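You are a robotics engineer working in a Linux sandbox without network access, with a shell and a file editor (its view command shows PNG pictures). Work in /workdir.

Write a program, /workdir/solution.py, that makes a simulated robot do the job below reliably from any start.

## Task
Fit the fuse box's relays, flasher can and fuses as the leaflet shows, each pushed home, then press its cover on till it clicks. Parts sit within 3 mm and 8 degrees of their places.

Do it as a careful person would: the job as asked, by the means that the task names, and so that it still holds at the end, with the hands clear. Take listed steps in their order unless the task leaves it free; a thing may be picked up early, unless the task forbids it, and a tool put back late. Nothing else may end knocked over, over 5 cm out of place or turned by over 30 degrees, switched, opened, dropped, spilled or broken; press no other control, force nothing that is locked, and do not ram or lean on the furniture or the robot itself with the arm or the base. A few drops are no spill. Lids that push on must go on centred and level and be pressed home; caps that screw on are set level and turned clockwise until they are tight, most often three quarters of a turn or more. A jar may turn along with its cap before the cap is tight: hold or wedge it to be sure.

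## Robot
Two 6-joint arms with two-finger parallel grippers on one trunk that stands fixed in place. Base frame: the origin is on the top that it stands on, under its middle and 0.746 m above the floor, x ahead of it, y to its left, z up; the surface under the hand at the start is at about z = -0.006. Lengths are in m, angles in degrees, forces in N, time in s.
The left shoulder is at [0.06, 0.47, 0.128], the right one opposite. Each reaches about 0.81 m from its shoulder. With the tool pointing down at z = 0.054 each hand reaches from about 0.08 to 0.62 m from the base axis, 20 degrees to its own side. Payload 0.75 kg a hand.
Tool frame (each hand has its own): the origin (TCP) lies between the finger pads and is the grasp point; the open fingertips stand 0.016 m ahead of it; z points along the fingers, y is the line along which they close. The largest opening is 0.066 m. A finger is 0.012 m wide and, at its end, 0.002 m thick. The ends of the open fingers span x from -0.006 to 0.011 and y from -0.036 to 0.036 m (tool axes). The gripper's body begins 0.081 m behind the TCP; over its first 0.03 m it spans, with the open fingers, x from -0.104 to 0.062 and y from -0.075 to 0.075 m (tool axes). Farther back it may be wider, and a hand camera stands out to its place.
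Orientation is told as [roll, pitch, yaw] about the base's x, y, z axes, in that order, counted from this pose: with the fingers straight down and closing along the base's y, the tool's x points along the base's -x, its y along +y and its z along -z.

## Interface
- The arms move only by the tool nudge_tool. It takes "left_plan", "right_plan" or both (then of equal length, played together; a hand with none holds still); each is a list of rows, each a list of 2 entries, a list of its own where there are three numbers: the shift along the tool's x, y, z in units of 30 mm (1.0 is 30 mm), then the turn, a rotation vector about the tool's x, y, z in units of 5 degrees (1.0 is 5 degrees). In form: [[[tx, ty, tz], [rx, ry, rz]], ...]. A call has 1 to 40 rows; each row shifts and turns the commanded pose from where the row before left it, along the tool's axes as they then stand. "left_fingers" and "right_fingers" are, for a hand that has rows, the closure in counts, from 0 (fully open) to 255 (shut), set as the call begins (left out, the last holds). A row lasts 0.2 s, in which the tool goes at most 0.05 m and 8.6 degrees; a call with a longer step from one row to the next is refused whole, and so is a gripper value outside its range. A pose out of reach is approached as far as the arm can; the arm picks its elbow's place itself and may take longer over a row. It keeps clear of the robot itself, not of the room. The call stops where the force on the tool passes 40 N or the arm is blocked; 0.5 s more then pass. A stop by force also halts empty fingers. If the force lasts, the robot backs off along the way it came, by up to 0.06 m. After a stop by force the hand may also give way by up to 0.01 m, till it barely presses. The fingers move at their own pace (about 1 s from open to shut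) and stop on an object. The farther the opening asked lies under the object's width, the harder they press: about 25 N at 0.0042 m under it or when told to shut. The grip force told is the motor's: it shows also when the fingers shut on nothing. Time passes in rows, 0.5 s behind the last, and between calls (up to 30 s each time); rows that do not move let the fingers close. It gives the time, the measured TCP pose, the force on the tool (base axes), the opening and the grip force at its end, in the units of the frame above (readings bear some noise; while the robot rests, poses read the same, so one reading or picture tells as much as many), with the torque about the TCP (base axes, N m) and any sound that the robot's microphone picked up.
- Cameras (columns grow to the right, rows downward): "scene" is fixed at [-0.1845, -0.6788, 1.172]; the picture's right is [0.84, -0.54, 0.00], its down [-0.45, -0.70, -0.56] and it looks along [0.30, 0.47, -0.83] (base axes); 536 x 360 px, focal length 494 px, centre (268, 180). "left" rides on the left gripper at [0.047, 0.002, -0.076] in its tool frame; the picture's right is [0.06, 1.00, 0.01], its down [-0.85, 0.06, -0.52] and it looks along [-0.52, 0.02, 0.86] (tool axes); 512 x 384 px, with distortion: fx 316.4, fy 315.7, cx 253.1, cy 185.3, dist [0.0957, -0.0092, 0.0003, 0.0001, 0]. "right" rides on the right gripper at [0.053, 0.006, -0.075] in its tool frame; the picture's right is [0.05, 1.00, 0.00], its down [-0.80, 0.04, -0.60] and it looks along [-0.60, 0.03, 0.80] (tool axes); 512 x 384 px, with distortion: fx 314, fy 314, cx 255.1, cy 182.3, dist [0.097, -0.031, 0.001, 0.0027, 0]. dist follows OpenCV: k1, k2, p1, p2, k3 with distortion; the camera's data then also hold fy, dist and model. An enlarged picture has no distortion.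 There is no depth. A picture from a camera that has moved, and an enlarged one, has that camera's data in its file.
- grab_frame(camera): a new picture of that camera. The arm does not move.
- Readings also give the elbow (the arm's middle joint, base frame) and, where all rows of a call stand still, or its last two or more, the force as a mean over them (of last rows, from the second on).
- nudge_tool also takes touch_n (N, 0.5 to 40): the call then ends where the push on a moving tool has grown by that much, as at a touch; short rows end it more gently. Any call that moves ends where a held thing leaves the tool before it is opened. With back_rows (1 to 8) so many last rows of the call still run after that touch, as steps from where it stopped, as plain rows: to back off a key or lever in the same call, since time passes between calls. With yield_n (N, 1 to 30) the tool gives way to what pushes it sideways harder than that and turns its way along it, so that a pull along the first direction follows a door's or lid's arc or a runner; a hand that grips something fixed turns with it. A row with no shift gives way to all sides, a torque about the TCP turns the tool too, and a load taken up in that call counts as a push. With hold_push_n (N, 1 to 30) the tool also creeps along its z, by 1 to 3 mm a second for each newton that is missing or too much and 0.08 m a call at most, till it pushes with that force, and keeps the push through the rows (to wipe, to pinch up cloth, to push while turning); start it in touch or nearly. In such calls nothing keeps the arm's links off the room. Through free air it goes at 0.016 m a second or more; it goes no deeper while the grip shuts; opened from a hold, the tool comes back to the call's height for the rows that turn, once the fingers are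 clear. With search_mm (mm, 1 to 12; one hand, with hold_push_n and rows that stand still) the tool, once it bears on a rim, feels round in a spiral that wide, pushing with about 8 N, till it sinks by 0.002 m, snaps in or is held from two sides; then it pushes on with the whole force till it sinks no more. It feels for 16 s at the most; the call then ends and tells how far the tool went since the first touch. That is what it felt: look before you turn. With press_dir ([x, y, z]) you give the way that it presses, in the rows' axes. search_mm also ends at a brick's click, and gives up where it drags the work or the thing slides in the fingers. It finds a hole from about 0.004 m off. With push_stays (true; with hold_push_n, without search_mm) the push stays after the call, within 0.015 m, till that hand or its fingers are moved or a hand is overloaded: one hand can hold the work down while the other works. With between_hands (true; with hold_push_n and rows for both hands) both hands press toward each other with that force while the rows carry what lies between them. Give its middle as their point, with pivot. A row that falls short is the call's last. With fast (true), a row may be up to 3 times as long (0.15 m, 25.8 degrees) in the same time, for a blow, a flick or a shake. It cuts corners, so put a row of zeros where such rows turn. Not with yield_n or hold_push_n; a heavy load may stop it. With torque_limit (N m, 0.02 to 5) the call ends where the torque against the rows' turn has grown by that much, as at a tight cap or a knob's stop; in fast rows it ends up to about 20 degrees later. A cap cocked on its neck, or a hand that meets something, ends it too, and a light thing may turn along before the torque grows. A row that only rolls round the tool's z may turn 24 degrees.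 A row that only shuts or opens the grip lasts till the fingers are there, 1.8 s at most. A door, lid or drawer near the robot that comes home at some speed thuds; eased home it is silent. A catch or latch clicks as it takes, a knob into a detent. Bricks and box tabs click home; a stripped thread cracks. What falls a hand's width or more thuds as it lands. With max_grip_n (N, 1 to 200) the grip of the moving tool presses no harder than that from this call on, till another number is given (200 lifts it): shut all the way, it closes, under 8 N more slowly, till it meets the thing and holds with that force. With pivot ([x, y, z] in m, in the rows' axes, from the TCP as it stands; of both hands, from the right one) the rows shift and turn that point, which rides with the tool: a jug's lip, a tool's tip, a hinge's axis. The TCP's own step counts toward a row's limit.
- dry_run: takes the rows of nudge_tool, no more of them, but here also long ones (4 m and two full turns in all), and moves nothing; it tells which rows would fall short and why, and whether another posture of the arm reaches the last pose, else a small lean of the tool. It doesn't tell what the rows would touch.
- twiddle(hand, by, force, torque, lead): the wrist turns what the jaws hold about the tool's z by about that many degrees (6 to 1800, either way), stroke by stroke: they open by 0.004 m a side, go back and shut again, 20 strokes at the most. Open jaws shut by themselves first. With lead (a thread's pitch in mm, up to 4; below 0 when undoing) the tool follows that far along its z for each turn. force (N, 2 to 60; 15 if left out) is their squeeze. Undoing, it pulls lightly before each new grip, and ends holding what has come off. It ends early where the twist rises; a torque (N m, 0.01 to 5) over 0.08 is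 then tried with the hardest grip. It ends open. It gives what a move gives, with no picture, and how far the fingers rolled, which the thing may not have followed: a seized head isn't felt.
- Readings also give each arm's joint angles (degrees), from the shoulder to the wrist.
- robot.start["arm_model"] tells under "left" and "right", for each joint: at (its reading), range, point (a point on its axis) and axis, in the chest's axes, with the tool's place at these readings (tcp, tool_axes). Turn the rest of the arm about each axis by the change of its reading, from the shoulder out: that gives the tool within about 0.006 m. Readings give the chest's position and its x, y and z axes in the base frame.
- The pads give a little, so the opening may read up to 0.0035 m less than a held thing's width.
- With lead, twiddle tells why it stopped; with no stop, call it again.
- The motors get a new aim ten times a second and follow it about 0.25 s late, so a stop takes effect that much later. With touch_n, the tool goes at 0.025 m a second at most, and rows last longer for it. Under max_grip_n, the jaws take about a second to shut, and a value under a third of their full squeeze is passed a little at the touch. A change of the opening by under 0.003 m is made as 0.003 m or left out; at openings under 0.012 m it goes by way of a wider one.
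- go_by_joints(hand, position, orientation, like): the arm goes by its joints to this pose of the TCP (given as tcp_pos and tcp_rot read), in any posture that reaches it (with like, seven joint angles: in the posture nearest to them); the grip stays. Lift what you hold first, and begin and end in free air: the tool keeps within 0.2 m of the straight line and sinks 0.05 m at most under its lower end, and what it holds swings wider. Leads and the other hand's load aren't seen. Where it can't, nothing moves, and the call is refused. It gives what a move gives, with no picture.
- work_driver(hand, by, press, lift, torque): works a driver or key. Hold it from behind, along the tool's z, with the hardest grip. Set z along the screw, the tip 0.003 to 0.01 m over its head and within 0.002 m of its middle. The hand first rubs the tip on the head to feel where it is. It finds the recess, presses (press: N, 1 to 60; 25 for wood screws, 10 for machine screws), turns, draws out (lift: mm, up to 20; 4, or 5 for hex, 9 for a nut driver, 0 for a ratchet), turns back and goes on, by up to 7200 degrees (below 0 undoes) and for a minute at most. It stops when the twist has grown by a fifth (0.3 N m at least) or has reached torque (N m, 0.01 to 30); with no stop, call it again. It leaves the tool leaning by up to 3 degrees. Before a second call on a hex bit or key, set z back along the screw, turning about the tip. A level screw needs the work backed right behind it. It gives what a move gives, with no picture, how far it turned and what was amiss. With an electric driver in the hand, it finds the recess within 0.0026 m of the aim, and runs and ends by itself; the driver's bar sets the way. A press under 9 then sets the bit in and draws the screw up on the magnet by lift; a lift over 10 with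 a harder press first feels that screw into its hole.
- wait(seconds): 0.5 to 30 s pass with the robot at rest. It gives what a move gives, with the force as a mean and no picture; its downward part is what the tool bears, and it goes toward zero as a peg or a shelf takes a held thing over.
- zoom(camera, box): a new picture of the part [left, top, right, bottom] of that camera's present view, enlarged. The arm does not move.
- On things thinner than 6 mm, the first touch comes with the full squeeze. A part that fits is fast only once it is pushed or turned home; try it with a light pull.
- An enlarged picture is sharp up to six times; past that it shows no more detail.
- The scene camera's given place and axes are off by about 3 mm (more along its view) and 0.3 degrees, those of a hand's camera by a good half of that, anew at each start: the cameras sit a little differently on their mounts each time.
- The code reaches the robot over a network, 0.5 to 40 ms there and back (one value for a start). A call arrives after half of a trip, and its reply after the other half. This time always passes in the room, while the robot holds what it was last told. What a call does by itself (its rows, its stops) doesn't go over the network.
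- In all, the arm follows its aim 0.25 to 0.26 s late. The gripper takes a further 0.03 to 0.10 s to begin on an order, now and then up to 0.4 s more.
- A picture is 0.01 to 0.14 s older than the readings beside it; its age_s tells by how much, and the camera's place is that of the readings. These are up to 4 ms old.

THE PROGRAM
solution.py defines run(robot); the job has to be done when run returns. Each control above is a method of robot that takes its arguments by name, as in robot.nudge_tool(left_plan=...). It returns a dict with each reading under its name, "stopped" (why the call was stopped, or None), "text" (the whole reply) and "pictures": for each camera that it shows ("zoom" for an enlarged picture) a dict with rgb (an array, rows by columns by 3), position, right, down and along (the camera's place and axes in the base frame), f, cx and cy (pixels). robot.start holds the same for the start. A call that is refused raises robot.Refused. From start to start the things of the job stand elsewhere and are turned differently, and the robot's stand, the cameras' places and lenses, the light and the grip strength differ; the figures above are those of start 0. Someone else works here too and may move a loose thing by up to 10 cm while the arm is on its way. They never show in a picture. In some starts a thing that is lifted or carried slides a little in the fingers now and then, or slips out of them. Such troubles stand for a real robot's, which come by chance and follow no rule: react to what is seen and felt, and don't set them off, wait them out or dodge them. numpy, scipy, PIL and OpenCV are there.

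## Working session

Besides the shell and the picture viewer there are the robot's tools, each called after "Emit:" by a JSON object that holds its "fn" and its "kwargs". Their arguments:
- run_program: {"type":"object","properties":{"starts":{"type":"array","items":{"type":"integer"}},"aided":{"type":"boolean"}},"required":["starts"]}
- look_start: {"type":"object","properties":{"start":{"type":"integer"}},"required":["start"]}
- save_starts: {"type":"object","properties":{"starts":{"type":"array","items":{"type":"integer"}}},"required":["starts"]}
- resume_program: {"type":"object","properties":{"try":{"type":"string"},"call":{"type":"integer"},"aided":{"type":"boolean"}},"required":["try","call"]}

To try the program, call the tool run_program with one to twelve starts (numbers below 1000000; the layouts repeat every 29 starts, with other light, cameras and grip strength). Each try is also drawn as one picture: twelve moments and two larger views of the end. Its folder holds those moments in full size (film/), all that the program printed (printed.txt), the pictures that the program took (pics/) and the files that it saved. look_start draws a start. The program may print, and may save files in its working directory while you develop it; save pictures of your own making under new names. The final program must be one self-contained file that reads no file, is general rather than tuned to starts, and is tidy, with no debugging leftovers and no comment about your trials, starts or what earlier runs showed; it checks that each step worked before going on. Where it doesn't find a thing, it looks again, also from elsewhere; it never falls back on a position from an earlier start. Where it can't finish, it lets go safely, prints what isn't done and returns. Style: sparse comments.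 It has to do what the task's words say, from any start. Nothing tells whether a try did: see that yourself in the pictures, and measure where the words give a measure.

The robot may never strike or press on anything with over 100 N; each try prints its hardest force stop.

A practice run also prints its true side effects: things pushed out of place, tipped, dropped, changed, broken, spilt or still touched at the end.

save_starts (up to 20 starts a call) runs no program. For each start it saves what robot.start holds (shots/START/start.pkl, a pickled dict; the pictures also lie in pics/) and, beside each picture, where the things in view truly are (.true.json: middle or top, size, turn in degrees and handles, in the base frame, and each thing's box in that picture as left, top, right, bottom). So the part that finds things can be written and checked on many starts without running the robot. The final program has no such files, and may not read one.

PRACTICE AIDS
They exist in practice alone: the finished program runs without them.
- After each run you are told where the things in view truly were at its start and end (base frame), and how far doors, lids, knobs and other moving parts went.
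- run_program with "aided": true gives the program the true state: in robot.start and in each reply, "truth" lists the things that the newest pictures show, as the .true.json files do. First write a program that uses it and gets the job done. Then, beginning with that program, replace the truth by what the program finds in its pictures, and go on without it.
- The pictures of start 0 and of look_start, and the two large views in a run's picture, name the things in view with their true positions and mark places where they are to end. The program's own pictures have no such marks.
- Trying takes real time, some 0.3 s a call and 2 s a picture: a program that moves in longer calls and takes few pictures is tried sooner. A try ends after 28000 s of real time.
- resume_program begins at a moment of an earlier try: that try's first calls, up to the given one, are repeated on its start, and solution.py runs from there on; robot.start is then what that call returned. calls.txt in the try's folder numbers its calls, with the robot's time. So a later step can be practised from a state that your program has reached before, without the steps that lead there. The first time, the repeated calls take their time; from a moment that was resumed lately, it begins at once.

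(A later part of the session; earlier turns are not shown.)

```bash
cd /workdir && cat src/j_hands.py
```

```text
# ---------------------------------------------------------------- choosing grips

class Planner:
    """A part goes into its seat held by the head; one that lies otherwise has to be passed from hand to hand."""

    def __init__(self, room, arms, box, stock):
        self.room, self.arms, self.box, self.stock = room, arms, box, stock
        self.variety, self.foam = 0.0, []

    def whim(self):
        return self.room.dice.uniform(0, self.variety)

    def distance(self, points, part):
        """Distance of points from the box, the other loose parts and the foam that was seen last."""
        blocks = self.box.blocks() + [block for other in self.stock.parts if other is not part for block in other.blocks()]
        return np.min([distance_from(*block, points) for block in blocks] + [foam.distance(points) for foam in self.foam], axis=0)

    def crowding(self, part, end, grip):
        """How close the open hand comes to other things in this grip: 0 is clear, 1.5 is touching."""
        fingers = np.concatenate([finger_corners(part.width(end) + 0.009, sign, 2) for sign in (-1, 1)], 1) * MM
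        balls = np.r_[np.pad(np.linspace(*fingers, 6).reshape(-1, 3), ((0, 0), (0, 1))), HAND_BALLS[1:]]
        gap = (self.distance(apply(part.reach(grip), balls[:, :3]), part) - balls[:, 3]).min()
        return np.interp(gap / MM, (-60, -3, 0, 4), (30, 7, 1.5, 0))

    def lookout(self, arm, T):
        """A pose behind T, above the loose things, from which the camera sees what the fingers are to take."""
        return self.room.above(arm, T @ shift(Z * 0.05 / T[2, 2]), TIP[None], 0)

    def seating(self, arm, part, seat, held):
        """The easier way round to set a part that is held so into a seat: its effort and its yaw."""
        def effort(yaw):
            T = self.box.seat(seat) @ turn(Z * yaw) @ inv(held)
            in_box = inv(self.box.T) @ T
            poses = [T, shift(Z * 0.045) @ T, self.room.above(arm, T, part.bulk(held))]
            return self.room.strain(arm, poses) + 0.15 * (in_box[1, 0] * in_box[1, 3] > 0.01)
        return min((effort(yaw), yaw) for yaw in (0, 180))

    def routes(self, part, seat):
        """The effort left from each (arm, end held), and the end to be taken next."""
        ends = ("head", "foot", "side")
        left = {(arm, end): (np.inf, None) for arm in self.arms for end in ends}
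        for arm in self.arms:
            left[arm, "head"] = self.seating(arm, part, seat, inv(part.grasps("head")[0]))[0], None
        for _, (arm, end), then in itertools.product(range(3), list(left), ends):
            effort = left[arm.other, then][0] + (1.2 if "side" in (end, then) else 1.6)
            if then != end and effort < left[arm, end][0]:
                left[arm, end] = effort, then
        return left

    def next_end(self, routes, arm, end, approach):
        """Effort and end for the other hand, given the direction (in the part) from which this one holds."""
        if end != "side":
            return routes[arm, end]
        return min((routes[arm.other, then][0] + 1.2, then) for then, sign in (("head", 1), ("foot", -1))
                   if sign * approach[2] > -0.25)

    def pick(self, part, seat):
        """The arm, the end and the grip for a part; one that is hard to get at is taken by its length, to be moved."""
        upper, routes, best = part.upper_end(), self.routes(part, seat), (np.inf,)
        ends, tilts = ((upper, "length"), (0, 12, 25, 38, 50)) if upper == "side" else ((upper,), (0, 12, 25))
        bases = [(end, base) for end in ends for base in part.grasps(end)]
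        skews = [(0, 0), (5, 0), (-5, 0)] + [(lean, yaw) for lean in (0, 8, -8) for yaw in (15, -15) if upper == "side"]
        detour = (5.5 + min(routes[arm, "side"][0] for arm in self.arms)) if self.stock.tries(part) % 3 != 2 else 0
        tilts = [sign * tilt for tilt in tilts for sign in (1, -1)][1:]
        for (lean, yaw), (end, base), tilt, arm in itertools.product(skews, bases, tilts, self.arms):
            grip = base @ turn(Z * yaw, TIP) @ turn(Y * tilt, TIP) @ turn(X * lean, TIP)
            T = part.reach(grip)
            if end == "length":
                effort, then = detour, None
            elif end == "head" and routes[arm, end][1] is None or part.kind == "cover":
                effort, then = self.seating(arm, part, seat, inv(grip))[0], None
            else:
                effort, then = self.next_end(routes, arm, end, grip[:3, 2])
            effort += abs(tilt) / 35 + abs(lean) / 5 + abs(yaw) / 12 + self.whim()
            effort += 0.2 * (grip[2, 0] * (1 if then == "head" else -1) < -0.5)
            if effort < best[0] and T[2, 2] < -0.5:
                lifted = self.room.above(arm, T, part.bulk(inv(grip)))
                effort += self.room.strain(arm, [self.lookout(arm, T), shift(Z * 0.025) @ T, T, lifted])
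                effort += self.crowding(part, end, grip) if effort < best[0] else 0
                best = min(best, (effort, arm, end, grip), key=lambda option: option[0])
        if best[0] == np.inf:
            raise Trouble(f"no hand can take the {part.kind} where it lies")
        log("plan", best[1].side, best[2], best[0], self.crowding(part, *best[2:]), best[3][:3, 2], best[3][:3, 0], part.middle * 1000, {(a.side[0], e): (round(float(v[0]), 1), v[1]) for (a, e), v in routes.items() if e == "head"})  #dbg
        return best[1:]

    def meeting(self, giver, end):
        """Where to hold the part out, and the other hand's grip on it."""
        part, taker, best = giver.load, giver.other, (np.inf,)
        toward = -Y * np.sign(SHOULDER[giver.side][1])
        spots = np.array(list(itertools.product((0.26, 0.32, 0.2), (0, 0.06, -0.06), [self.room.table])))
        prices = norm(spots - spots[0]) * 3 + 0.3 * (self.distance(spots + Z * 0.025, part) < 0.01)
        for grip in part.grasps(end):
            a, b = part.held[2, :3], grip[:3, 2]
            line = unit(a - b)
            down = unit(np.cross(line, np.cross(a + b + 0.01 * grip[:3, 0], line)))
            base = np.c_[-Z, toward, np.cross(-Z, toward)] @ np.c_[down, line, np.cross(down, line)].T
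            rolls = range(0, 360, 30) if norm(a + b) < 0.5 else (0, 25, -25)
            for z, (spot, price), roll in itertools.product((0.115, 0.16, 0.2, 0.24), zip(spots, prices), rolls):
                H = pose(rot(Y * roll) @ base, spot + Z * z)
                effort = 8 * z + price + norm(a + b) * abs(wrap(roll)) / 100 + self.whim() / 2
                for arm, T in ((giver, H @ inv(part.held)), (taker, H @ grip)):
                    if effort < best[0]:
                        poses = T, T @ shift(-Z * 0.06)
                        q = np.array([arm.joints(P) for P in poses])
                        effort += self.room.strain(arm, poses) + 0.25 * (1 - T[2, 0]) + abs(q[0, 5] - arm.q[5]) / 1000
                        effort += 2 * (self.room.headroom(arm, q).min() < 0.01) + max(np.abs(q[:, 5]).max() - 145, 0) / 20
                best = min(best, (effort, H, grip), key=lambda option: option[0])
        if best[0] == np.inf:
            raise Trouble("the hands can't meet")
        _, H, grip = best; log("meet", end, best[0], H[:3, 3], giver.joints(H @ inv(part.held)), taker.joints(H @ grip), self.room.clearance(taker, taker.joints(H @ grip), giver.joints(H @ inv(part.held))))  #dbg
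        return best[1:]

    def resting_place(self, arm):
        """A pose for the held part on a bare spot of the table, or else where it came from."""
        part = arm.load
        axes = DOWN @ part.held[:3, :3]
        up = max((sign * axes @ axis for axis in (Z, part.across) for sign in (1, -1)), key=lambda v: v[2])
        spots = np.insert(CELLS[self.stock.bare], 2, self.room.table, axis=1)
        handy = 0.25, self.room.middle + 0.4 * SHOULDER[arm.side][1], 0
        prices = norm(spots - handy) - 10 * self.distance(spots, part).clip(0, 0.05)
        spots = [*spots[np.argsort(prices)[:6]], np.r_[part.middle[:2], part.foot]]
        options = [(k, part.resting(rot(Z * yaw) @ swing(up, Z) @ axes, spot)) for k, spot in enumerate(spots) for yaw in range(0, 360, 45)]

        def effort(option):
            T = option[1] @ inv(part.held)
            return option[0] + self.room.strain(arm, [T, self.room.above(arm, T)]) + abs(arm.joints(T)[5] - arm.q[5]) / 300
        best = (0, part.T) if part.kind == "cover" else min(options, key=effort)
        if effort(best) == np.inf:
            raise Trouble(f"there is no place to lay the {part.kind} down")
        return best[1]


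# ---------------------------------------------------------------- handling

class Hands:
    """Picks parts up, passes them on and lays them down."""

    def __init__(self, room, arms, stock, planner):
        self.room, self.arms, self.stock, self.planner = room, arms, stock, planner

    @property
    def holder(self):
        return next((arm for arm in self.arms if arm.load), None)

    def move_in(self, arm, T, tolerance):
        """Glides to a pose, and once more if it came to rest too far off; gives the miss along the tool's axes."""
        for _ in range(3):
            arm.glide(T, 0.05)
            rep(arm, T, "  in")  #dbg
            miss = deviation(inv(T) @ arm.tool, np.eye(4), TIP)[:3]
            if np.all(np.abs(miss) < np.array(tolerance) * MM) or arm.force[2] > TOUCH:
                break
        return miss

    def hover(self, arm, T, gap=None):
        """Brings a hand to a pose above the table, with the other one out of its way."""
        self.room.park(arm.other)
        if T is None:
            raise Trouble(f"the place is out of the {arm.side} hand's reach")
        self.room.travel(arm, arm.joints(T), gap)

    def rise(self, arm, gap=None):
        T = self.room.above(arm, arm.tool, least=0.01)
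        if T is None:
            arm.steer([arm.q - [0, 12, 0, 0, 0, 0]], gap)
        else:
            arm.glide(T, 0.13, gap)

    def grip(self, arm, part, T, end):
        """Shuts the fingers on a part that is at T; they centre it and turn it square."""
        if norm(arm.force) > 2 * TOUCH:
            arm.relax()
        arm.fingers(0)
        log("  grip", end, arm.gap, part.width(end))  #dbg
        if not -0.0045 - 0.012 * (end == "length") < arm.gap - part.width(end) < 0.003:
            raise Trouble(f"the {arm.side} hand missed the {part.kind}")
        held = inv(arm.tool) @ T
        closing = held[:3, :3] @ part.closing(end)
        held = turn(rotvec(swing(closing * np.sign(closing[1]), Y)), TIP) @ held
        part.held, part.end = shift(-Y * apply(held, part.shape.centre)[1]) @ held, end
        part.imprint, part.doubtful = None, part.kind == "fuse"
        arm.load, arm.other.load = part, None
        self.stock.remove(part)

    def feel(self, arm):
        part = arm.load
        if arm.gap < part.width(part.end) * 0.4:
            arm.load = None
            self.stock.remove(part, apply(arm.tool, TIP))
            raise Trouble(f"the {part.kind} slipped out of the {arm.side} hand")

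    def check_hold(self, arm, view=None):
        """Measures how the part sits in the fingers: closely, or in a given picture for whether it has slid."""
        self.feel(arm)
        part, doubt = arm.load, 0.3 if view else 1
        view = (view or arm.look(part.corners(arm.tool @ part.held), 0.008)).within(arm.tool)
        if part.imprint is not None:
            # Edge on, a fuse's outline says little; its print shows the least slide.
            match = cv2.matchTemplate(part.head_in(view, (2, 10)), part.imprint, cv2.TM_CCOEFF_NORMED)
            moved = norm(np.unravel_index(match.argmax(), match.shape) - (np.array(match.shape) - 1) / 2)
            part.doubtful = bool(moved > 5 or match.max() < 0.3)
            log("  print", moved / 8, float(match.max()), truth_tilt(apply(arm.tool, TIP)))  #dbg
            return
        prior = belief(np.array([2, 0.6, 1.5]) * MM * doubt, np.array([2, 4, 1.5]) * doubt)
        fit = max((refine(view, part.shape, turn(Y * angle * doubt, TIP) @ part.held, prior, 0.002, part.held) for angle in (0, -3, 3)),
                  key=lambda fit: fit.score - 0.005 * apart(fit.T, part.held)[1])
        slid = track(view, part.shape, part.held, belief([0.006, 0.0007, 0.006], [3, 15, 2]), 0.008,
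                     [Y * angle for angle in range(-24, 25, 3 if part.kind == "cover" else 6)])
        show(view, [(part.shape, fit.T), (part.shape, slid.T)][:1 + (slid.score > fit.score + 0.05)], f"own {fit.score:.2f} {slid.score:.2f} {dv(fit.T, part.held).round(1)} {dv(slid.T, part.held).round(1)}")  #dbg
        fit = slid if slid.score > fit.score + 0.05 else fit
        if fit.score < 0.3:
            raise Trouble(f"the {part.kind} can't be made out in the {arm.side} hand")
        part.held = fit.T

    def locate(self, arm, part, reach, prior, turns):
        view = arm.look(part.corners(part.T), 0.006 + reach)
        fit = track(view, part.shape, part.T, prior, reach, [Z * angle for angle in turns])
        fit = part.find_blades(view, fit)
        show(view, [(part.shape, fit.T)], f"pre {fit.score:.2f} {fit.share([BLADES]):.2f} {dv(fit.T, part.T, part.shape.centre).round(1)} {(apply(fit.T, part.shape.hull)[:, 2].min() - self.room.table) * 1000:.1f}")  #dbg
        if not part.convincing(fit, 0.1):
            self.stock.remove(part, part.middle)
            raise Trouble(f"the {part.kind} isn't where it lay")
        part.T = fit.T
        return view

    def pick(self, part, seat):
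        TAG[0] = "pick"  #dbg
        for _ in range(3):
            arm, end, grip = self.planner.pick(part, seat)
            width, thin = part.width(end), part.kind == "fuse" and end in ("side", "length")
            expected = self.planner.crowding(part, end, grip)
            self.hover(arm, self.planner.lookout(arm, part.reach(grip)), width + 0.024)
            part.settle(self.locate(arm, part, 0.02, belief(0.008, [2, 2, 6]), range(-8, 9, 4)), self.room.table)
            if end in ("side", "length"):
                self.planner.foam = self.planner.foam[-1:] + [Foam(arm.look(), self.room.table + FOAM * part.unit, self.stock.parts)]
            log("  crowding", expected, self.planner.crowding(part, end, grip))  #dbg
            if self.planner.crowding(part, end, grip) < expected + 0.8:
                break
        self.stock.tried.append(part.middle)
        if self.stock.tries(part) % 2 == 0:
            self.stock.remove(part, part.middle)  # should this try fail too, the part is looked at afresh
        arm.glide(shift(Z * 0.025) @ part.reach(grip), gap=width + 0.012)
        view = self.locate(arm, part, 0.005, belief([0.005, 0.005, 0.002], [1.5, 1.5, 4]), (0,))
        part.settle(view, max(part.foot, self.room.table - 0.0028))
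        for spare in (0.009, 0.003):
            arm.glide(shift(Z * (0.011 if thin else 0.02)) @ part.reach(grip), 0.05, width + spare)
            if self.move_in(arm, part.reach(grip), (2, 3, 1.8 if thin else 2.5))[2] > -0.0045:
                break
        else:
            raise Trouble(f"the fingers don't get round the {part.kind}")
        self.grip(arm, part, part.T, end)
        arm.glide(shift(Z * 0.025) @ arm.tool)
        self.rise(arm)
        self.feel(arm)

    def meet(self, giver, end):
        """Holds the part out, and sets the other hand in front of one of its ends; gives that hand's grip."""
        part, taker = giver.load, giver.other
        H, grip = self.planner.meeting(giver, end)
        self.room.travel(giver, giver.joints(H @ inv(part.held)))
        self.room.travel(taker, taker.joints(H @ grip @ shift(-Z * 0.06)), part.width(end) + 0.018)
        return grip

    def measure(self, arm, thorough):
        """Finds how a part is turned in a hand with the other hand's camera; if thorough, also where it sits."""
        self.feel(arm)
        part, k = arm.load, 3 if thorough else 1
        view = arm.other.look(part.corners(arm.tool @ part.held), 0.008).within(arm.tool)
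        prior = belief(np.array([2, 2 / k, 2]) * MM, [2, 4 * k, 15 if part.kind == "can" else 2])
        fit = part.find_blades(view, track(view, part.shape, part.held, prior, 0.004 + 0.002 * k, np.outer(range(-2 * k, 2 * k + 1), 4 * Y)))
        show(view, [(part.shape, fit.T)], f"giver {fit.score:.2f} {fit.share([BLADES]):.2f} {dv(fit.T, part.held, part.shape.centre).round(1)}")  #dbg
        if fit.score > 0.45:
            moved = deviation(fit.T, part.held, part.shape.centre)[:3]
            part.held = shift(-Y * moved) @ fit.T if thorough else turn(rotvec(fit.T @ inv(part.held)), TIP) @ part.held
            part.doubtful |= norm(moved[::2]) > 0.005
        if part.kind == "fuse" and part.end == "head":
            view = arm.look(part.corners(arm.tool @ part.held), 0.008).within(arm.tool)
            fit = track(view, part.shape, part.held, belief([0.002, 0.0006, 0.001], [1.5, 0.7, 1.5]), 0.003)
            show(view, [(part.shape, fit.T)], f"mine {fit.score:.2f} {dv(fit.T, part.held).round(1)}")  #dbg
            part.held = fit.T if fit.score > 0.4 else part.held
            part.imprint = part.head_in(view)

    def hand_over(self, giver, end):
        TAG[0] = "hand"  #dbg
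        part, taker, side_on = giver.load, giver.other, giver.load.end == "side"
        grip = self.meet(giver, end)
        self.check_hold(giver)
        H = giver.tool @ part.held
        taker.glide(H @ grip @ shift(-Z * 0.03))
        view = taker.look(part.corners(H))
        fit = track(view, part.shape, H, belief(0.001, 1), 0.006)
        show(view, [(part.shape, fit.T)], f"taker {fit.score:.2f} {dv(fit.T, H, part.shape.centre).round(1)}")  #dbg
        H = fit.T if fit.score > 0.45 else H
        self.feel(giver)
        self.move_in(taker, H @ grip, (2, 2, 1.5))
        opening = giver.gap + 0.014
        self.grip(taker, part, H, end)
        giver.fingers(opening)
        giver.glide(giver.tool @ shift(-Z * 0.06))
        part.doubtful &= not side_on
        self.measure(taker, False)

    def bring(self, seat):
        """Fetches the part for a seat, and passes it on until a hand holds it ready; gives that arm."""
        for _ in range(3):
            if not self.holder:
                self.pick(self.stock.part_for(seat), seat)
            part = self.holder.load
            if part.end != "length":
                break
            self.lay_down(self.holder)
        else:
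            raise Trouble(f"the {part.kind} can't be got at")
        for _ in range(4):
            effort, end = self.planner.next_end(self.planner.routes(part, seat), self.holder, part.end, part.held[2, :3])
            if end is None or effort == np.inf or part.kind == "cover":
                break
            self.hand_over(self.holder, end)
        if part.end == "head" and part.kind != "cover" and (part.doubtful or part.kind == "fuse" and part.imprint is None):
            self.meet(self.holder, "side")
            self.measure(self.holder, True)
        part.doubtful = False
        return self.holder

    def let_go(self, arm):
        arm.relax(arm.gap + 0.008)
        arm.load = None
        arm.glide(shift(Z * 0.02) @ arm.tool, 0.05)
        self.rise(arm, WIDE)

    def lay_down(self, arm):
        TAG[0] = "lay"  #dbg
        part = arm.load
        place = self.planner.resting_place(arm)
        T = place @ inv(part.held)
        self.hover(arm, self.room.above(arm, T))
        arm.glide(shift(Z * 0.015) @ T)
        self.move_in(arm, T, (5, 5, 2))
        part.T = place
        self.stock.add(part)
        self.let_go(arm)

    def back_off(self):
        """After a mishap: notes what is still held, and takes both hands into free air."""
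        TAG[0] = "recover"  #dbg
        if self.holder:
            with contextlib.suppress(Trouble):
                self.holder.relax(0)
                self.feel(self.holder)
        for arm in sorted(self.arms, key=lambda arm: bool(arm.load)):
            if not arm.load:
                arm.relax(arm.gap + 0.008)
            if not arm.load and apart(arm.tool, arm.other.tool)[0] < 0.05:
                arm.glide(arm.tool @ shift(-Z * 0.055))
            elif self.room.headroom(arm, arm.q) < 0.02:
                if within_range(arm.joints(shift(Z * 0.04) @ arm.tool)):
                    arm.glide(shift(Z * 0.04) @ arm.tool, 0.05)
                self.rise(arm)
```

```bash
cd /workdir && cat src/i_find.py
```

```text
# ---------------------------------------------------------------- finding the loose parts

CELLS = np.array(list(itertools.product(np.arange(0.03, 0.62, 0.025), np.arange(-0.6, 0.61, 0.025))))


def outlooks(room, arm, cells):
    """Random clear postures that look down, and which places on the table the camera sees from each."""
    toward = -np.sign(SHOULDER[arm.side][1])
    low, high = np.array([(-50, -40, 30, -45, 40, -170), (100, 45, 140, 45, 120, 170)])
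    pool = room.dice.uniform(low, high, (6000, 6)) * [toward, 1, 1, 1, 1, 1]
    _, wrist, axes = chain(arm.side, pool + arm.offsets)
    eyes = wrist + axes @ (arm.mount[:3, 3] + Z * HAND)
    fit = (np.abs(eyes[:, 2] - room.table - 0.32) < 0.05) & ((axes @ arm.mount[:3, :3] @ unit([0, -0.25, 1]))[:, 2] < -0.85)
    pool = pool[fit][room.spacious(arm, pool[fit])][:300]
    view = View(arm.lens, arm.mount)
    for sign in (-1, 1):
        view.hide(finger_corners(WIDE, sign).reshape(-1, 3) * MM, 0.008)
    posts = np.r_[MAST[:12], [np.r_[SHOULDER[side][:2], z, 0.07] for side in SHOULDER for z in (0.03, 0.1)]]
    seen = []
    for q in pool:
        view.camera = forward(arm.side, q + arm.offsets) @ arm.mount
        sight = unit(cells - view.camera[:3, 3])
        miss = norm(np.cross(sight[:, None], posts[:, :3] - view.camera[:3, 3])) - posts[:, 3]
        seen.append(view.shows(view.project(cells), 32) & (sight[:, 2] < -0.72) & (miss.min(1) > 0.01))
    return [(arm, q, mask) for q, mask in zip(pool, seen)]


def survey(room, arms, cells, weights):
    """Yields an arm at one posture after another until its camera has faced all of these places."""
    cells = np.c_[cells, np.full(len(cells), room.table)]
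    pool, unseen = [item for arm in arms for item in outlooks(room, arm, cells)], np.ones(len(cells), bool)
    while pool:
        arm, q, seen = max(pool, key=lambda item: weights[item[2] & unseen].sum() / (500 + norm(item[1] - item[0].q)))
        if not (seen & unseen).any():
            return
        unseen &= ~seen
        room.park(arm.other)
        room.travel(arm, q, WIDE)
        yield arm


def disc(radius):
    grid = np.arange(-radius, radius + 1)
    return (np.hypot(grid[:, None], grid) <= radius).astype(np.uint8)


def peaks(strength, least, radius):
    """Pixels of the local maxima, the highest first."""
    v, u = np.nonzero((strength > least) & (strength == cv2.dilate(strength, disc(radius))))
    return np.c_[u, v][np.argsort(-strength[v, u])]


def from_above(view, level, pixels):
    return view.facing(shift(np.r_[view.camera[:2, 3], level]), (0.4, 0.4), pixels)


def blobs(plan):
    """How much something of about a part's size stands out from all that is around it, in a view from above."""
    seen, rgb = plan.hidden == 0, plan.rgb.copy()
    rgb[~seen] = np.median(rgb[seen], axis=0)
    tone = np.log(cv2.medianBlur(rgb, 5).astype(np.float32) + 25)
    tone -= 0.35 * tone.mean(2, keepdims=True)
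    contrast = []
    for angle in range(0, 360, 20):
        ring = [np.roll(tone, (rot(Z * angle)[:2, 0] * r).round().astype(int), (0, 1)) for r in (8, 11, 14, 17)]
        contrast.append(np.max([norm(tone - outside) for outside in ring], axis=0))
    strength = cv2.morphologyEx(np.sort(contrast, axis=0)[:3].mean(0), cv2.MORPH_OPEN, disc(2))
    return blur(strength, 2.5) * cv2.erode(1 - plan.hidden, disc(6))


def find_cover(view, table, scale):
    """Looks for the cover's dark handle, and for the edges of its glass around that."""
    cover = Part("cover", scale)
    level = table + cover.shape.centre[2]
    plan = from_above(view, level, 400)
    tone, yaws, bars = plan.tone.mean(2), range(0, 180, 8), []
    for yaw in yaws:
        def at(x, y):
            return np.roll(tone, ((rot(Z * yaw) @ [x, y, 0])[1::-1] * [0.4, -0.4]).round().astype(int), (0, 1))
        around = [at(x, y) for x in range(-40, 41, 20) for y in (-19, 19)] + [at(-46, 0), at(46, 0)]
        bars.append(np.sort(around, axis=0)[:3].mean(0) - np.max([at(x, 0) for x in range(-24, 25, 8)], axis=0))
    for u, v in peaks(np.max(bars, axis=0) * cv2.erode(1 - plan.hidden, disc(8)), 0.2, 12)[:4]:
        T = pose(rot(Z * yaws[np.argmax([bar[v, u] for bar in bars])]), plan.on_level([u, v], level))
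        fit = track(view, cover.shape, T @ shift(-cover.shape.centre), belief([0.01, 0.01, 0.002], [0.5, 0.5, 8]), 0.012,
                    [Z * angle for angle in range(-12, 13, 3)])
        if fit.share([BODY]) > 0.65 and fit.share([GLASS]) > 0.52 and (fit.tags == GLASS).sum() > 35:
            show(view, [(cover.shape, fit.T)], f"cover {fit.share([BODY]):.2f} {fit.share([GLASS]):.2f}")  #dbg
            cover.T, cover.score = fit.T, fit.score
            return cover


class Foam:
    """The pale blocks that some of the parts came in, as far as one picture shows them."""

    def __init__(self, view, top, parts):
        for part in parts:
            view = view.without(part.corners(part.T), 0.001)
        self.top, self.plan = top, view.facing(shift(np.r_[view.camera[:2, 3], top]), (0.15, 0.15), 1000)
        seen, red = self.plan.hidden == 0, self.plan.tone[..., 0]
        warmth, area = red - self.plan.tone[..., 2], np.zeros_like(self.plan.hidden)
        if seen.any():
            wood = seen & (warmth >= np.percentile(warmth[seen], 60))
            pale = seen & (warmth < 0.55 * np.median(warmth[wood])) & (red > np.median(red[wood]) - 0.15)
            pale = cv2.morphologyEx(cv2.medianBlur(pale.astype(np.uint8), 3), cv2.MORPH_CLOSE, disc(4))
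            wide = cv2.dilate(cv2.erode(pale, disc(12)), disc(35)) & cv2.morphologyEx(pale, cv2.MORPH_OPEN, disc(4))
            for outline in cv2.findContours(wide, cv2.RETR_EXTERNAL, cv2.CHAIN_APPROX_SIMPLE)[0]:
                cv2.fillConvexPoly(area, cv2.convexHull(outline), 1)
        self.outside = MM * (cv2.distanceTransform(1 - area, cv2.DIST_L2, 3) - cv2.distanceTransform(area, cv2.DIST_L2, 3))
        self.outside[[0, -1]] = self.outside[:, [0, -1]] = 1
        v = copy.copy(view); v.rgb = v.rgb.copy(); v.rgb[v.hidden > 0] //= 2; [cv2.polylines(v.rgb, [v.project(self.plan.on_level(c[:, 0], top)).astype(np.int32)], True, (255, 0, 0), 1) for c in cv2.findContours(area, cv2.RETR_EXTERNAL, cv2.CHAIN_APPROX_SIMPLE)[0]]; show(v, [], f"foam {area.sum()}")  #dbg

    def distance(self, points):
        beside = sample(self.outside, self.plan.project(points * [1, 1, 0] + Z * self.top))
        return outside_by(np.c_[beside, points[:, 2] - self.top])


def colour_of(view, part):
    """The colour of a part's body where it has no glare, against the brightness of its surroundings."""
    mask, body = np.zeros_like(view.hidden), part.shape.corners[part.kind == "can"]
    body = apply(part.T, body.mean(0) + 0.85 * (body - body.mean(0)))
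    cv2.fillConvexPoly(mask, cv2.convexHull(view.project(body).astype(np.int32)), 1)
    pixels = cv2.blur(view.rgb, (3, 3))[mask > view.hidden].astype(float)
    return pixels[np.argsort(pixels.min(1))[:len(pixels) // 2 + 1]].mean(0) / np.percentile(view.rgb.max(2), 75)


def identify(view, place, kind, scale, table, effort):
    """A part of this kind in the pose that best fits the picture at a place; None if it isn't one."""
    part, fits, spot = Part(kind, scale), [], view.project(place)
    standing = [rot(Z * yaw) for yaw in range(0, 180, 8)]
    cases = [(part.attitudes(effort), 0), (standing, (FOAM - BLADE) * part.unit)]
    cases += [(part.attitudes(1), height) for height in (0.022, 0.045) if effort]
    for attitudes, height in cases:
        poses = [part.resting(R, Z * (table + height)) for R in attitudes]
        poses = [shift(view.on_level(spot, apply(T, part.shape.centre)[2]) * [1, 1, 0]) @ T for T in poses]
        for _, T, start in slide(view, part.shape, poses, 0.02, 0.0012, 6 if effort > 1 else 2):
            middle = apply(T, part.shape.centre)
            T = shift(view.on_level(view.project(middle), apply(start, part.shape.centre)[2]) - middle) @ T
            prior = belief(0.02, 10) if effort else belief([0.01, 0.01, 0.002], [3, 3, 10])
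            fits.append(refine(view, part.shape, T, prior, 0.002, rounds=4))
    fit = max(fits, key=lambda fit: fit.support.sum() / (len(view.outline(part.shape, fit.T)[0]) + 20))
    if fit.score < 0.5 or len(fit.support) < 0.8 * len(view.outline(part.shape, fit.T)[0]):
        return None
    fit = part.find_blades(view, fit)
    part.T, part.score = fit.T, fit.score
    part.colour = colour_of(view, part)
    warm = abs(wrap(hue(part.colour)[0] - 30)) < 50
    vivid = np.ptp(part.colour) > 0.06 + (0.42 if warm else 0.15) * part.colour.max()
    log("   id", kind, fit.score, fit.share([BLADES]), (fit.tags == BLADES).sum(), fit.share([LABEL]), (fit.tags == LABEL).sum(), part.colour, vivid, part.convincing(fit), f"{fit.T[2, 2]:.2f} {(part.foot - table) * 1000:.0f}", truth_at(part.middle))  #dbg
    part.settle(view, table)
    return part if part.convincing(fit) and vivid == (kind == "fuse") else None


def mismatch(wanted, part, tint=0):
    """Under 1 if a part is of the kind and colour wanted; a tint turns red hues the most."""
    kind, colour = wanted
    if kind != part.kind:
        return np.inf
    if kind == "fuse":
        aim = wrap(hue(colour)[0] - 120) + 120
        sway, leeway = (np.interp(aim, (0, 23, 45, 60, 120), row) for row in ((1, 0.75, 0.65, 0.65, 0.7), (13, 12, 13, 13, 45)))
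        return (wrap(hue(part.colour)[0] - aim - sway * tint) / leeway) ** 2
    return (np.log(part.colour.mean() / (0.7 * colour.mean())) / 1.2) ** 2 if kind == "relay" else 0


def same(part, other):
    """Whether two sightings are of one part."""
    distance = norm((other.middle - part.middle)[:2])
    alike = part.T[:3, 2] @ other.T[:3, 2] > 0.96 and mismatch((other.kind, other.colour), part) < 1
    return distance < (0.025 if alike else 0.008) and (part.kind == "cover") == (other.kind == "cover")


class Stock:
    """The loose parts that have been seen, and which seat each is for."""

    def __init__(self, room, arms, box):
        self.room, self.arms, self.box = room, arms, box
        self.plan, self.parts, self.rejected, self.tried = [], [], [], []
        self.lost_near, self.hopeless, self.tint = None, False, 0
        self.bare = np.zeros(len(CELLS), bool)

    def wanted(self):
        return [seat for seat in range(len(self.plan)) if seat not in self.box.fitted]

    def tries(self, part):
        return sum(norm(place - part.middle) < 0.02 for place in self.tried)

    def misfits(self, tint):
        return np.array([[mismatch(self.plan[seat], part, tint) for part in self.parts] for seat in self.wanted()])

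    def discord(self, tint):
        """How badly the parts pair off with the seats if their hues differ from the leaflet's by this much."""
        misfit = np.minimum(self.misfits(tint), 1)
        return misfit[linear_sum_assignment(misfit)].sum() + (tint / 45) ** 2

    def assign(self, first=None):
        """The part for each empty seat that has one; the seat named is served first, with the part tried least."""
        seats, misfit = self.wanted(), self.misfits(self.tint)
        extra = np.array([[(seat == first) * 0.03 * (min(self.tries(part), 3) - 4) - part.score for part in self.parts] for seat in seats])
        pairs = zip(*linear_sum_assignment(np.where(misfit < 1, misfit + extra, 100)))
        return {seats[row]: self.parts[column] for row, column in pairs if misfit[row, column] < 1}

    def missing(self):
        return {self.plan[seat][0] for seat in set(self.wanted()) - set(self.assign())}

    def add(self, part):
        self.parts = [other for other in self.parts if not same(part, other)] + [part]
        if part.kind == "fuse" and "fuse" not in self.box.fitted.values():
            self.tint = min(range(-32, 33, 2), key=self.discord)
            log("tint", self.tint) if not self.missing() else 0  #dbg

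    def remove(self, part, lost_near=None):
        self.parts, self.lost_near = [other for other in self.parts if other is not part], lost_near

    def known(self, view, arm, place, blocks):
        """Whether the line of sight to a place meets something that needn't be looked at more closely."""
        eye = view.camera[:3, 3]
        line = place + unit(eye - place) * np.arange(0, 0.1, 0.004)[:, None]
        balls = np.r_[MAST, np.c_[arm.other.balls(arm.other.q), BALL_RADII], np.c_[arm.balls(arm.q), BALL_RADII][-7:]]
        return (min(distance_from(*block, line).min() for block in blocks) < 0.003
                or (norm(np.cross(unit(place - eye), balls[:, :3] - eye)) < balls[:, 3]).any()
                or any(norm(place - other) < 0.015 for other in self.rejected)
                or norm(CELLS - place[:2]).min() > 0.05 or unit(place - eye)[2] > -0.66)

    def is_fitted(self, view, part):
        """Whether a sighting is of a part that is in its seat already."""
        sight = unit(part.middle - view.camera[:3, 3])
        return any(norm(np.cross(sight, apply(self.box.seat(seat), part.shape.centre) - part.middle)) < 0.016
                   and mismatch(self.plan[seat], part, self.tint) < 1.5 for seat in self.box.fitted)

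    def note_bare(self, plan, level):
        usual = np.median(plan.tone[plan.hidden == 0], axis=0)
        plain = (norm(plan.tone - usual) < 0.25) & (plan.hidden == 0) & (np.ptp(usual) > 0.2)
        uv = plan.project(np.c_[CELLS, np.full(len(CELLS), level)])
        self.bare |= plan.shows(uv) & (sample(cv2.erode(plain.astype(np.uint8), disc(22)), uv) > 0)

    def scan(self, arm, effort, centre, radius):
        view, level = arm.look(), self.room.table + 0.008
        plan = from_above(view, level, 500)
        self.note_bare(plan, level)
        cover = "cover" in self.missing() and find_cover(view, self.room.table, self.box.scale)
        if cover:
            self.add(cover)
        ignored = self.box.blocks()
        if effort and self.box.follow(view, 0.025):
            ignored = [] if effort > 1 else self.box.blocks()[2:]
        spots = peaks(blobs(plan), 0.13 if effort else 0.2, 8)
        margins = cv2.distanceTransform(1 - plan.hidden, cv2.DIST_L2, 3)[spots[:, 1], spots[:, 0]] / 500
        for place, margin in zip(plan.on_level(spots, level), margins):
            kinds = self.missing() - {"cover"}
            blocks = [self.room.leaflet] + ignored + [part.blocks()[0] for part in self.parts]
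            if not kinds or margin < 0.019 or norm(place[:2] - centre) > radius + 0.03 or self.known(view, arm, place, blocks):
                continue
            close = arm.look(place, 0.042)
            found = [identify(close, place, kind, self.box.scale, self.room.table, effort) for kind in sorted(kinds)]
            part = max(filter(None, found), key=lambda part: part.score, default=None)
            show(close, [(part.shape, part.T)] if part else [], f"{part.kind} {part.score:.2f} {part.middle * 1000} hue {hue(part.colour)[0]:.0f} {part.colour.mean():.2f} {truth_at(part.middle)}" if part else f"none {place * 1000} {truth_at(place)}")  #dbg
            if part and not self.is_fitted(close, part):
                self.add(part)
            elif margin > 0.035:
                self.rejected.append(place)

    def search(self, centre, stages):
        """Looks round a place, farther and harder in stages, until every empty seat has its part."""
        TAG[0] = "search"  #dbg
        for radius, effort in stages:
            if self.missing():
                log("search", centre, radius, effort, self.missing())  #dbg
                self.rejected, away = [], norm(CELLS - centre)
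                for arm in survey(self.room, self.arms, CELLS[away < radius], 1 / (0.3 * min(radius, 1) + away[away < radius]) ** 3):
                    self.scan(arm, effort, centre, radius)
                    if not self.missing():
                        break

    def part_for(self, seat):
        near, self.lost_near = self.lost_near, None
        if near is not None:
            self.search(near[:2], ((0.15, 1), (0.22, 1), (0.15, 2), (1, 1)))
        elif seat not in self.assign(seat):
            self.search(self.box.T[:2, 3], ((1, 0), (1, 1), (0.5, 2)))
        self.hopeless = seat not in self.assign(seat)
        if self.hopeless:
            raise Trouble(f"no {self.plan[seat][0]} was found")
        return self.assign(seat)[seat]
```

```bash
cd /workdir && cat src/d_arm.py src/g_part.py
```

```text
# ---------------------------------------------------------------- arms

SHOULDER = {"left": np.array([0.06, 0.47, 0.128]), "right": np.array([0.06, -0.47, 0.128])}
UPPER_ARM, FOREARM, HAND = np.array([0.05955, 0, 0.3]), 0.3, 0.1997
FLANGE, DOWN = rot(Y * 90), np.diag([-1.0, 1, -1])
JOINT_LOW, JOINT_HIGH = np.array([(-165, -95, 26, -165, 14, -171), (165, 66, 165, 165, 122, 171)])
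SLACK = np.array([0.15, 0.76, 0.38, 0.12, 0.15, 0.12])  # degrees by which each joint trails its aim
JITTER = np.array([0.05, 0.1, 0.2, 0.2, 0.2, 0.25])  # degrees by which it misses by chance
GIVE = np.array([0.3, 0.145, 0.15, 0.6, 0.6, 2.0])  # degrees per N m
TIP = np.array([2.7, 0, 16.2]) * MM
WIDE = 0.066
TOUCH = 7.0  # N of upward force that mean a touch, not friction
HAND_BALLS = np.array([(0, 0, -35, 30), (0, -35, -55, 26), (0, 35, -55, 26), (0, -58, -93, 22), (0, 58, -93, 22),
                       (0, -28, -95, 28), (0, 28, -95, 28), (0, 0, -130, 42), (0, 0, -190, 38), (46, 0, -88, 21),
                       (-84, 0, -114, 29), (-50, 0, -128, 26)]) * MM
BALL_RADII = np.r_[HAND_BALLS[:, 3], [0.036] * 5, [0.04] * 5, 0.092, 0.075]


class Trouble(Exception):
    """A step didn't work."""


def chain(side, q):
    """Elbow, wrist and tool axes at these joint angles."""
    upper = about(Z, q[..., 0]) @ about(Y, q[..., 1])
    fore = upper @ about(Y, q[..., 2] - 90)
    elbow = SHOULDER[side] + upper @ UPPER_ARM
    axes = fore @ about(X, q[..., 3]) @ about(Y, q[..., 4]) @ about(X, q[..., 5]) @ FLANGE
    return elbow, elbow + fore[..., 0] * FOREARM, axes


def forward(side, q):
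    _, wrist, axes = chain(side, q)
    return pose(axes, wrist + axes[:, 2] * HAND)


def backward(side, T):
    """Joint angles for a tool pose; out of reach, the elbow comes out straight."""
    wrist = T[:3, 3] - T[:3, 2] * HAND - SHOULDER[side]
    span, upper, kink = norm(wrist), norm(UPPER_ARM), heading(UPPER_ARM[::-2])
    lift, bend = np.degrees(np.arccos(np.clip([(upper ** 2 + span ** 2 - FOREARM ** 2) / (2 * upper * span),
                                               (span ** 2 - upper ** 2 - FOREARM ** 2) / (2 * upper * FOREARM)], -1, 1)))
    q = [heading(wrist), heading([wrist[2], norm(wrist[:2])]) - lift - kink, bend + kink]
    rest = (rot(Z * q[0]) @ rot(Y * (q[1] + q[2] - 90))).T @ T[:3, :3] @ FLANGE.T
    return np.r_[q, heading([-rest[2, 0], rest[1, 0]]), heading([rest[0, 0], norm(rest[1:, 0])]),
                 heading([rest[0, 2], rest[0, 1]])]


def levers(side, q, point):
    """How a point of the tool shifts (m) and turns (radians) per radian of each joint."""
    here = forward(side, q)
    return np.array([deviation(forward(side, q + d), here, point) for d in np.eye(6) * 0.01]).T / np.radians(0.01)


def sag(side, q):
    """Degrees by which the arm's weight turns each joint."""
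    elbow, wrist, axes = chain(side, q + np.r_[np.zeros((1, 6)), np.eye(6) * 0.1])
    energy = 9.81 * (0.9 * elbow + 1.16 * wrist + 0.75 * axes @ [-0.008, 0, 0.09])[:, 2]
    return GIVE * (energy[0] - energy[1:]) / np.radians(0.1)


def within_range(q):
    return bool(np.all((q > JOINT_LOW) & (q < JOINT_HIGH)))


def camera_pose(picture):
    axes = Rotation.from_matrix(np.c_[picture["right"], picture["down"], picture["along"]])
    return pose(axes.as_matrix(), picture["position"])


class Arm:
    """q and aim are the joint angles as read and as commanded; q + offsets are the true ones."""

    def __init__(self, robot, side):
        self.robot, self.side = robot, side
        self.offsets = np.zeros(6)
        self.read(robot.start)
        self.aim, self.bias = self.q - sag(side, self.q), np.zeros(6)
        self.lens = robot.start["pictures"][side]
        self.mount = self.bracket = inv(self.tool) @ camera_pose(self.lens)
        self.other = self.load = None
        self.astray = self.snapped = False

    def read(self, reply):
        axes = Rotation.from_euler("xyz", reply[self.side + "_tcp_rot"], degrees=True).as_matrix() @ DOWN
        self.q = backward(self.side, pose(axes, reply[self.side + "_tcp_pos"]))
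        self.gap = reply[self.side + "_finger_gap"]
        self.force = np.array(reply[self.side + "_force"])
        self.angles = reply[self.side + "_joint angles"]

    def call(self, control, **arguments):
        try:
            reply = getattr(self.robot, control)(**arguments)
        except self.robot.Refused as refusal:
            raise Trouble(f"the robot refused: {refusal}") from refusal
        self.snapped |= any(sound in str(reply.get("heard")) for sound in ("snap", "click"))
        return reply

    @property
    def tool(self):
        return forward(self.side, self.q + self.offsets)

    @property
    def bulk(self):
        """Points, in the tool frame, that span the fingertips and their load."""
        return self.load.bulk(self.load.held) if self.load else TIP[None]

    def joints(self, T):
        return backward(self.side, T) - self.offsets

    def balls(self, q):
        """Centres of spheres that cover the hand and the arm."""
        elbow, wrist, axes = chain(self.side, q + self.offsets)
        hand = wrist[..., None, :] + (HAND_BALLS[:, :3] + Z * HAND) @ np.swapaxes(axes, -1, -2)
        shoulder = SHOULDER[self.side] + 0 * elbow
        links = [a + t * (b - a) for a, b in ((wrist, elbow), (elbow, shoulder)) for t in np.linspace(0.17, 0.95, 5)]
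        return np.concatenate([hand, np.stack(links + [shoulder - Z * 0.02, shoulder - Z * 0.09], -2)], -2)

    def carried(self, q):
        _, wrist, axes = chain(self.side, q + self.offsets)
        return wrist[..., None, :] + (self.bulk + Z * HAND) @ np.swapaxes(axes, -1, -2)

    def beeline(self, goal, arch):
        """Postures on the way to a goal that keep the tool over the straight line to it."""
        start, end = self.tool[:3, 3], forward(self.side, goal + self.offsets)[:3, 3]
        for t in np.linspace(0, 1, 3 + int(np.abs(goal - self.q).max() / 25))[1:-1]:
            q, place = self.q + t * (goal - self.q), start + t * (end - start) + Z * arch * np.sin(np.pi * t) ** 0.5
            for _ in range(5):
                miss = place - forward(self.side, q + self.offsets)[:3, 3]
                change = np.linalg.pinv(levers(self.side, q + self.offsets, (0, 0, 0))[:3]) @ miss
                q = np.clip(q + np.degrees(change), JOINT_LOW, JOINT_HIGH)
            yield q

    def play(self, aims, gap=None):
        """Commands these joint angles one after the other; gives the last reply."""
        rows, ends, stride = [], [], 0.03 if self.load else 0.047
        for last, aim in zip([self.aim, *aims], aims):
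            for n in itertools.count(1):
                poses = [forward(self.side, q) for q in np.linspace(last, aim, n + 1)]
                steps = [inv(A) @ B for A, B in zip(poses, poses[1:])]
                if all(norm(step[:3, 3]) < stride and norm(rotvec(step)) < 8.2 for step in steps):
                    break
            rows += [[(step[:3, 3] / 0.03).tolist(), (rotvec(step) / 5).tolist()] for step in steps]
            ends += list(np.linspace(last, aim, n + 1)[1:])
        options = {} if gap is None else {self.side + "_fingers": int(np.clip(round(255 * (1 - gap / WIDE)), 0, 255))}
        for first in range(0, len(rows), 40):
            before = self.q  #dbg
            reply = self.call("nudge_tool", **{self.side + "_plan": rows[first:first + 40]}, **options)
            self.aim = ends[first:first + 40][-1]
            self.read(reply)
            self.other.read(reply)
            MOVES.append(dict(side=self.side, before=before, aims=aims, q=self.q, reply={k: v for k, v in reply.items() if k not in ("truth", "text")}, options=options, last=first + 40 >= len(rows), tag=TAG[0], n=CALLS[0]))  #dbg
            if reply["stopped"] or "out of reach" in reply["text"]:
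                log("STOPPED", self.side, reply["stopped"] or [l for l in reply["text"].splitlines() if "out of reach" in l][0][-90:], self.force, self.q, self.aim)  #dbg
                self.aim = self.q if reply["stopped"] else self.q - sag(self.side, self.q)
                self.bias, self.astray = np.zeros(6), True
                raise Trouble((reply["stopped"] or f"the {self.side} arm fell short").split(";")[0])
        return reply

    def regain(self):
        """A stop leaves the commanded pose in doubt; commanding a pose outright settles it."""
        if self.astray:
            aim = np.clip(self.q - sag(self.side, self.q), JOINT_LOW, JOINT_HIGH)
            T = forward(self.side, aim)
            angles = Rotation.from_matrix(T[:3, :3] @ DOWN).as_euler("xyz", degrees=True)
            with contextlib.suppress(Trouble):
                reply = self.call("go_by_joints", hand=self.side, position=T[:3, 3].tolist(),
                                  orientation=angles.tolist(), like=list(self.angles))
                self.read(reply)
                self.aim, self.bias, self.astray = self.q if reply["stopped"] else aim, np.zeros(6), bool(reply["stopped"])

    def fingers(self, gap):
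        self.play([self.aim] * 2, gap)

    def steer(self, path, gap=None, free=True):
        """Takes the joints along a path, aiming each ahead by its sag and slack; in free air, learns from the miss."""
        steps = np.sign(np.diff([self.q, *path], axis=0).round(2))
        ways = itertools.accumulate(steps, lambda last, way: np.where(way, way, last))
        self.play([q - sag(self.side, q) + self.bias + way * SLACK for q, way in zip(path, ways)], gap)
        if free and self.force[2] < TOUCH:
            miss = path[-1] - self.q
            self.bias += 0.75 * np.clip(miss, -1.5, 1.5) - 0.45 * np.clip(miss, -JITTER, JITTER)

    def glide(self, T, speed=0.08, gap=None, free=True):
        start = self.tool
        distance, angle = apart(start, T)
        n = int(max(1, np.ceil(distance / (0.2 * speed)), np.ceil(angle / 6)))
        shares = np.r_[np.arange(1, n), n - 0.3, n] / n
        self.steer([self.joints(blend(start, T, t)) for t in shares], gap, free)

    def lower(self, T, point, depth, tolerance):
        """Aims with the wrist, then lowers the shoulder alone, so that a point of the tool passes its place in T."""
        shoulder, wrist = np.eye(6)[1], np.arange(6) >= 3
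        for attempt in range(4):
            J = levers(self.side, self.q + self.offsets, point)[[0, 1, 2, 5]]
            change = np.linalg.pinv(J * (shoulder + wrist)) @ deviation(T, self.tool, point)[[0, 1, 2, 5]]
            aimed = self.q + np.degrees(change) * wrist
            log("  trim", J @ (change * wrist) * [1000, 1000, 1000, 57.3], "height", -deviation(T, self.tool, point)[2] * 1000)  #dbg
            if attempt == 3 or norm(J @ (change * wrist) * [1, 1, 0, 0.05]) < tolerance:
                break
            self.steer([aimed] * 2)
        drop = shoulder * np.degrees(change[1] - depth / J[2, 1])
        self.steer([aimed + drop * t for t in (0.05, 0.3, 0.55, 0.8, 1)], free=False)
        for _ in range(5):
            log("  lowered", dv(self.tool, T, point), self.force)  #dbg
            if deviation(T, self.tool, point)[2] > 0.7 * depth or self.force[2] > TOUCH:
                break
            self.play([self.aim - shoulder * GIVE * 4.5 * J[2, 1]] * 2)
        return deviation(T, self.tool, point)[2]

    def relax(self, gap=None):
        """Takes the strain off the joints where they stand."""
        self.steer([self.q] * 2, gap, free=False)

    def press(self, T, force, point):
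        """Aims so that a point of the tool bears straight down with this force once the tool is at T."""
        q = self.joints(T)
        torque = levers(self.side, q + self.offsets, point)[2] * -force
        aim = q - sag(self.side, q) + self.bias + GIVE * torque + np.clip(torque, -1, 1) * SLACK
        return self.play(list(np.linspace(self.aim, aim, 4)[1:]))

    def look(self, points=None, pad=0.006):
        """An undistorted picture, enlarged to these points."""
        size = np.array(self.lens["rgb"].shape[1::-1])
        low, high = np.zeros(2), size
        if points is not None:
            local = apply(inv(self.tool @ self.mount), np.atleast_2d(points))
            pixels = self.lens["f"] / np.maximum(local[:, 2:], 0.03)
            uv = local[:, :2] * pixels + [self.lens["cx"], self.lens["cy"]]
            low, high = np.clip((uv - pad * pixels).min(0), 0, size), np.clip((uv + pad * pixels).max(0), 0, size)
            half = size * np.clip(((high - low) / size).max(), 1 / 6, 1) / 2
            middle = np.clip((low + high) / 2, half, size - half)
            low, high = middle - half, middle + half
        picture = self.call("zoom", camera=self.side, box=np.r_[low, high].round().astype(int).tolist())["pictures"]["zoom"]
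        self.q = backward(self.side, camera_pose(picture) @ inv(self.bracket))
        view = View(picture, self.tool @ self.mount)
        for arm in (self, self.other):
            for sign in (-1, 1):
                view.hide(apply(arm.tool, finger_corners(arm.gap, sign).reshape(-1, 3) * MM), 0.8 * MM)
        keep_view(self, view, picture)  #dbg
        return view


# ---------------------------------------------------------------- parts

def grasp(point, approach, closing):
    """The tool pose with the fingertips at a point."""
    return pose(np.c_[np.cross(closing, approach), closing, approach], point) @ shift(-TIP)


class Part:
    """T is its pose where it lies. In a hand, held is its pose in the tool frame and end is where it is held from."""

    def __init__(self, kind, scale):
        self.kind, self.unit, self.shape = kind, scale * MM, part_shape(kind, scale)
        self.colour = self.T = self.held = self.end = self.imprint = None
        self.across = Y if kind == "cover" else X
        self.score, self.doubtful = 0, False

    @property
    def middle(self):
        return apply(self.T, self.shape.centre)

    @property
    def foot(self):
        return apply(self.T, self.shape.hull)[:, 2].min()

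    def blocks(self):
        return [bounds(self.T, corners) for corners in (self.shape.corners if self.kind == "cover" else [self.shape.hull])]

    def bulk(self, T):
        frame, half = bounds(T, self.shape.hull)
        return apply(frame, half * list(itertools.product((-1, -0.5, 0, 0.5, 1), (-1, 1), (-1, 1))))

    def closing(self, end):
        return {"side": np.cross(Z, self.across), "length": Z}.get(end, self.across)

    def width(self, end):
        if end == "length":
            return self.unit * (HEIGHT[self.kind] + BLADE)
        return self.unit * (14 if self.kind == "cover" else 6.8 if self.kind == "fuse" and abs(self.closing(end)[0]) > 0.7 else 28)

    def corners(self, T):
        return apply(T, self.shape.hull)

    def grasps(self, end):
        """Tool poses in the part's frame that hold it from its 'head', its 'foot', its 'side' or by its 'length'."""
        height = HEIGHT[self.kind]
        if end == "head":
            ways = [(Z * (height - (13 if self.kind == "cover" else 11)), -Z)]
        elif end == "foot":
            ways = [(Z * (height - 16), Z)]
        else:
            middle, depth = {"fuse": (9.5, 4.6), "relay": (12.5, 4), "can": (16, 4)}[self.kind]
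            point = Z * middle if end == "side" else Z * (height - BLADE) / 2 + np.cross(Z, self.across) * 3
            ways = [(point + way * depth, way) for way in (-self.across, self.across)]
        return [grasp(point * self.unit, approach, sign * self.closing(end)) for point, approach in ways for sign in (1, -1)]

    def reach(self, grip):
        """The tool pose for a grip on the part where it lies, going no deeper than to brush the table."""
        T = self.T @ grip
        lowest = apply(T, np.r_[finger_corners(0.03, 1)[0], finger_corners(0.03, -1)[0]] * MM)[:, 2].min()
        return shift(Z * max(self.foot - 0.3 * MM - lowest, 0)) @ T

    def upper_end(self):
        """The end that faces up where it lies; this settles across which faces a hand takes it over."""
        up = self.T[2, :3]
        if abs(up[2]) > 0.7:
            return "head" if up[2] > 0 else "foot"
        self.across = rot(Z * (heading(up) if self.kind == "can" else 90 * round(heading(up) / 90))) @ X
        return "side"

    def resting(self, R, place):
        """The pose with these axes on a level surface, with the middle over a place on it."""
        return pose(R, place - Z * ((self.shape.hull - self.shape.centre) @ R[2]).min()) @ shift(-self.shape.centre)

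    def attitudes(self, effort):
        """Ways in which the part may lie: the usual one, all level ones, or any."""
        if effort > 1:
            return Rotation.random(1200, random_state=0).as_matrix()
        lying = rot(Y * {"fuse": 87, "relay": 90, "can": 92}[self.kind])
        ways = [(lying, 360), (lying @ rot(Z * 90), 360), (np.eye(3), 180), (rot(X * 180), 180)][:4 if effort else 1]
        return [rot(Z * yaw) @ R for R, period in ways for yaw in range(0, period, 8)]

    def settle(self, view, table):
        """A picture tells distance poorly: a part that is seen near the table's level is moved onto it, along the sight."""
        sight = self.middle - view.camera[:3, 3]
        if self.foot < table + 0.006:
            self.T = shift(sight * (table - self.foot) / sight[2]) @ self.T

    def convincing(self, fit, leeway=0.0):
        """Whether a fit has found the outline, and also such blades and label as should show."""
        tags = [tag for tag in (LABEL, BLADES)[:1 + (fit.T[2, 2] < 0.9)] if (fit.tags == tag).sum() >= 10]
        return fit.score > (0.58 if tags else 0.66) - leeway and all(fit.share([tag]) > 0.42 - 2 * leeway for tag in tags)

    def head_in(self, view, spare=(0, 0)):
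        """The print on a held fuse's head, without the glare, from a picture in the tool frame."""
        head = view.facing(self.held @ shift(Z * HEIGHT["fuse"] * self.unit), np.add((3, 10.5), spare) * MM, 8000)
        tone = blur(head.tone, 1.5)
        tone = np.dstack([tone.mean(2), np.ptp(tone, axis=2)])
        tone -= blur(tone, 5)
        return tone / np.sqrt(blur(tone * tone, 10) + 1e-4)

    def find_blades(self, view, fit):
        """The can's outline doesn't tell how it is rolled, so its blades are tried all round."""
        fits = [refine(view, self.shape, fit.T @ turn(Z * roll), belief(0.0003, [0.5, 0.5, 8], fit.T), 0.001, rounds=2)
                for roll in range(-84, 91, 12) if self.kind == "can"]
        best = max([fit] + fits, key=lambda other: other.share([BLADES]))
        return best if best.share([BLADES]) > max(0.35, fit.share([BLADES]) + 0.05) else fit
```

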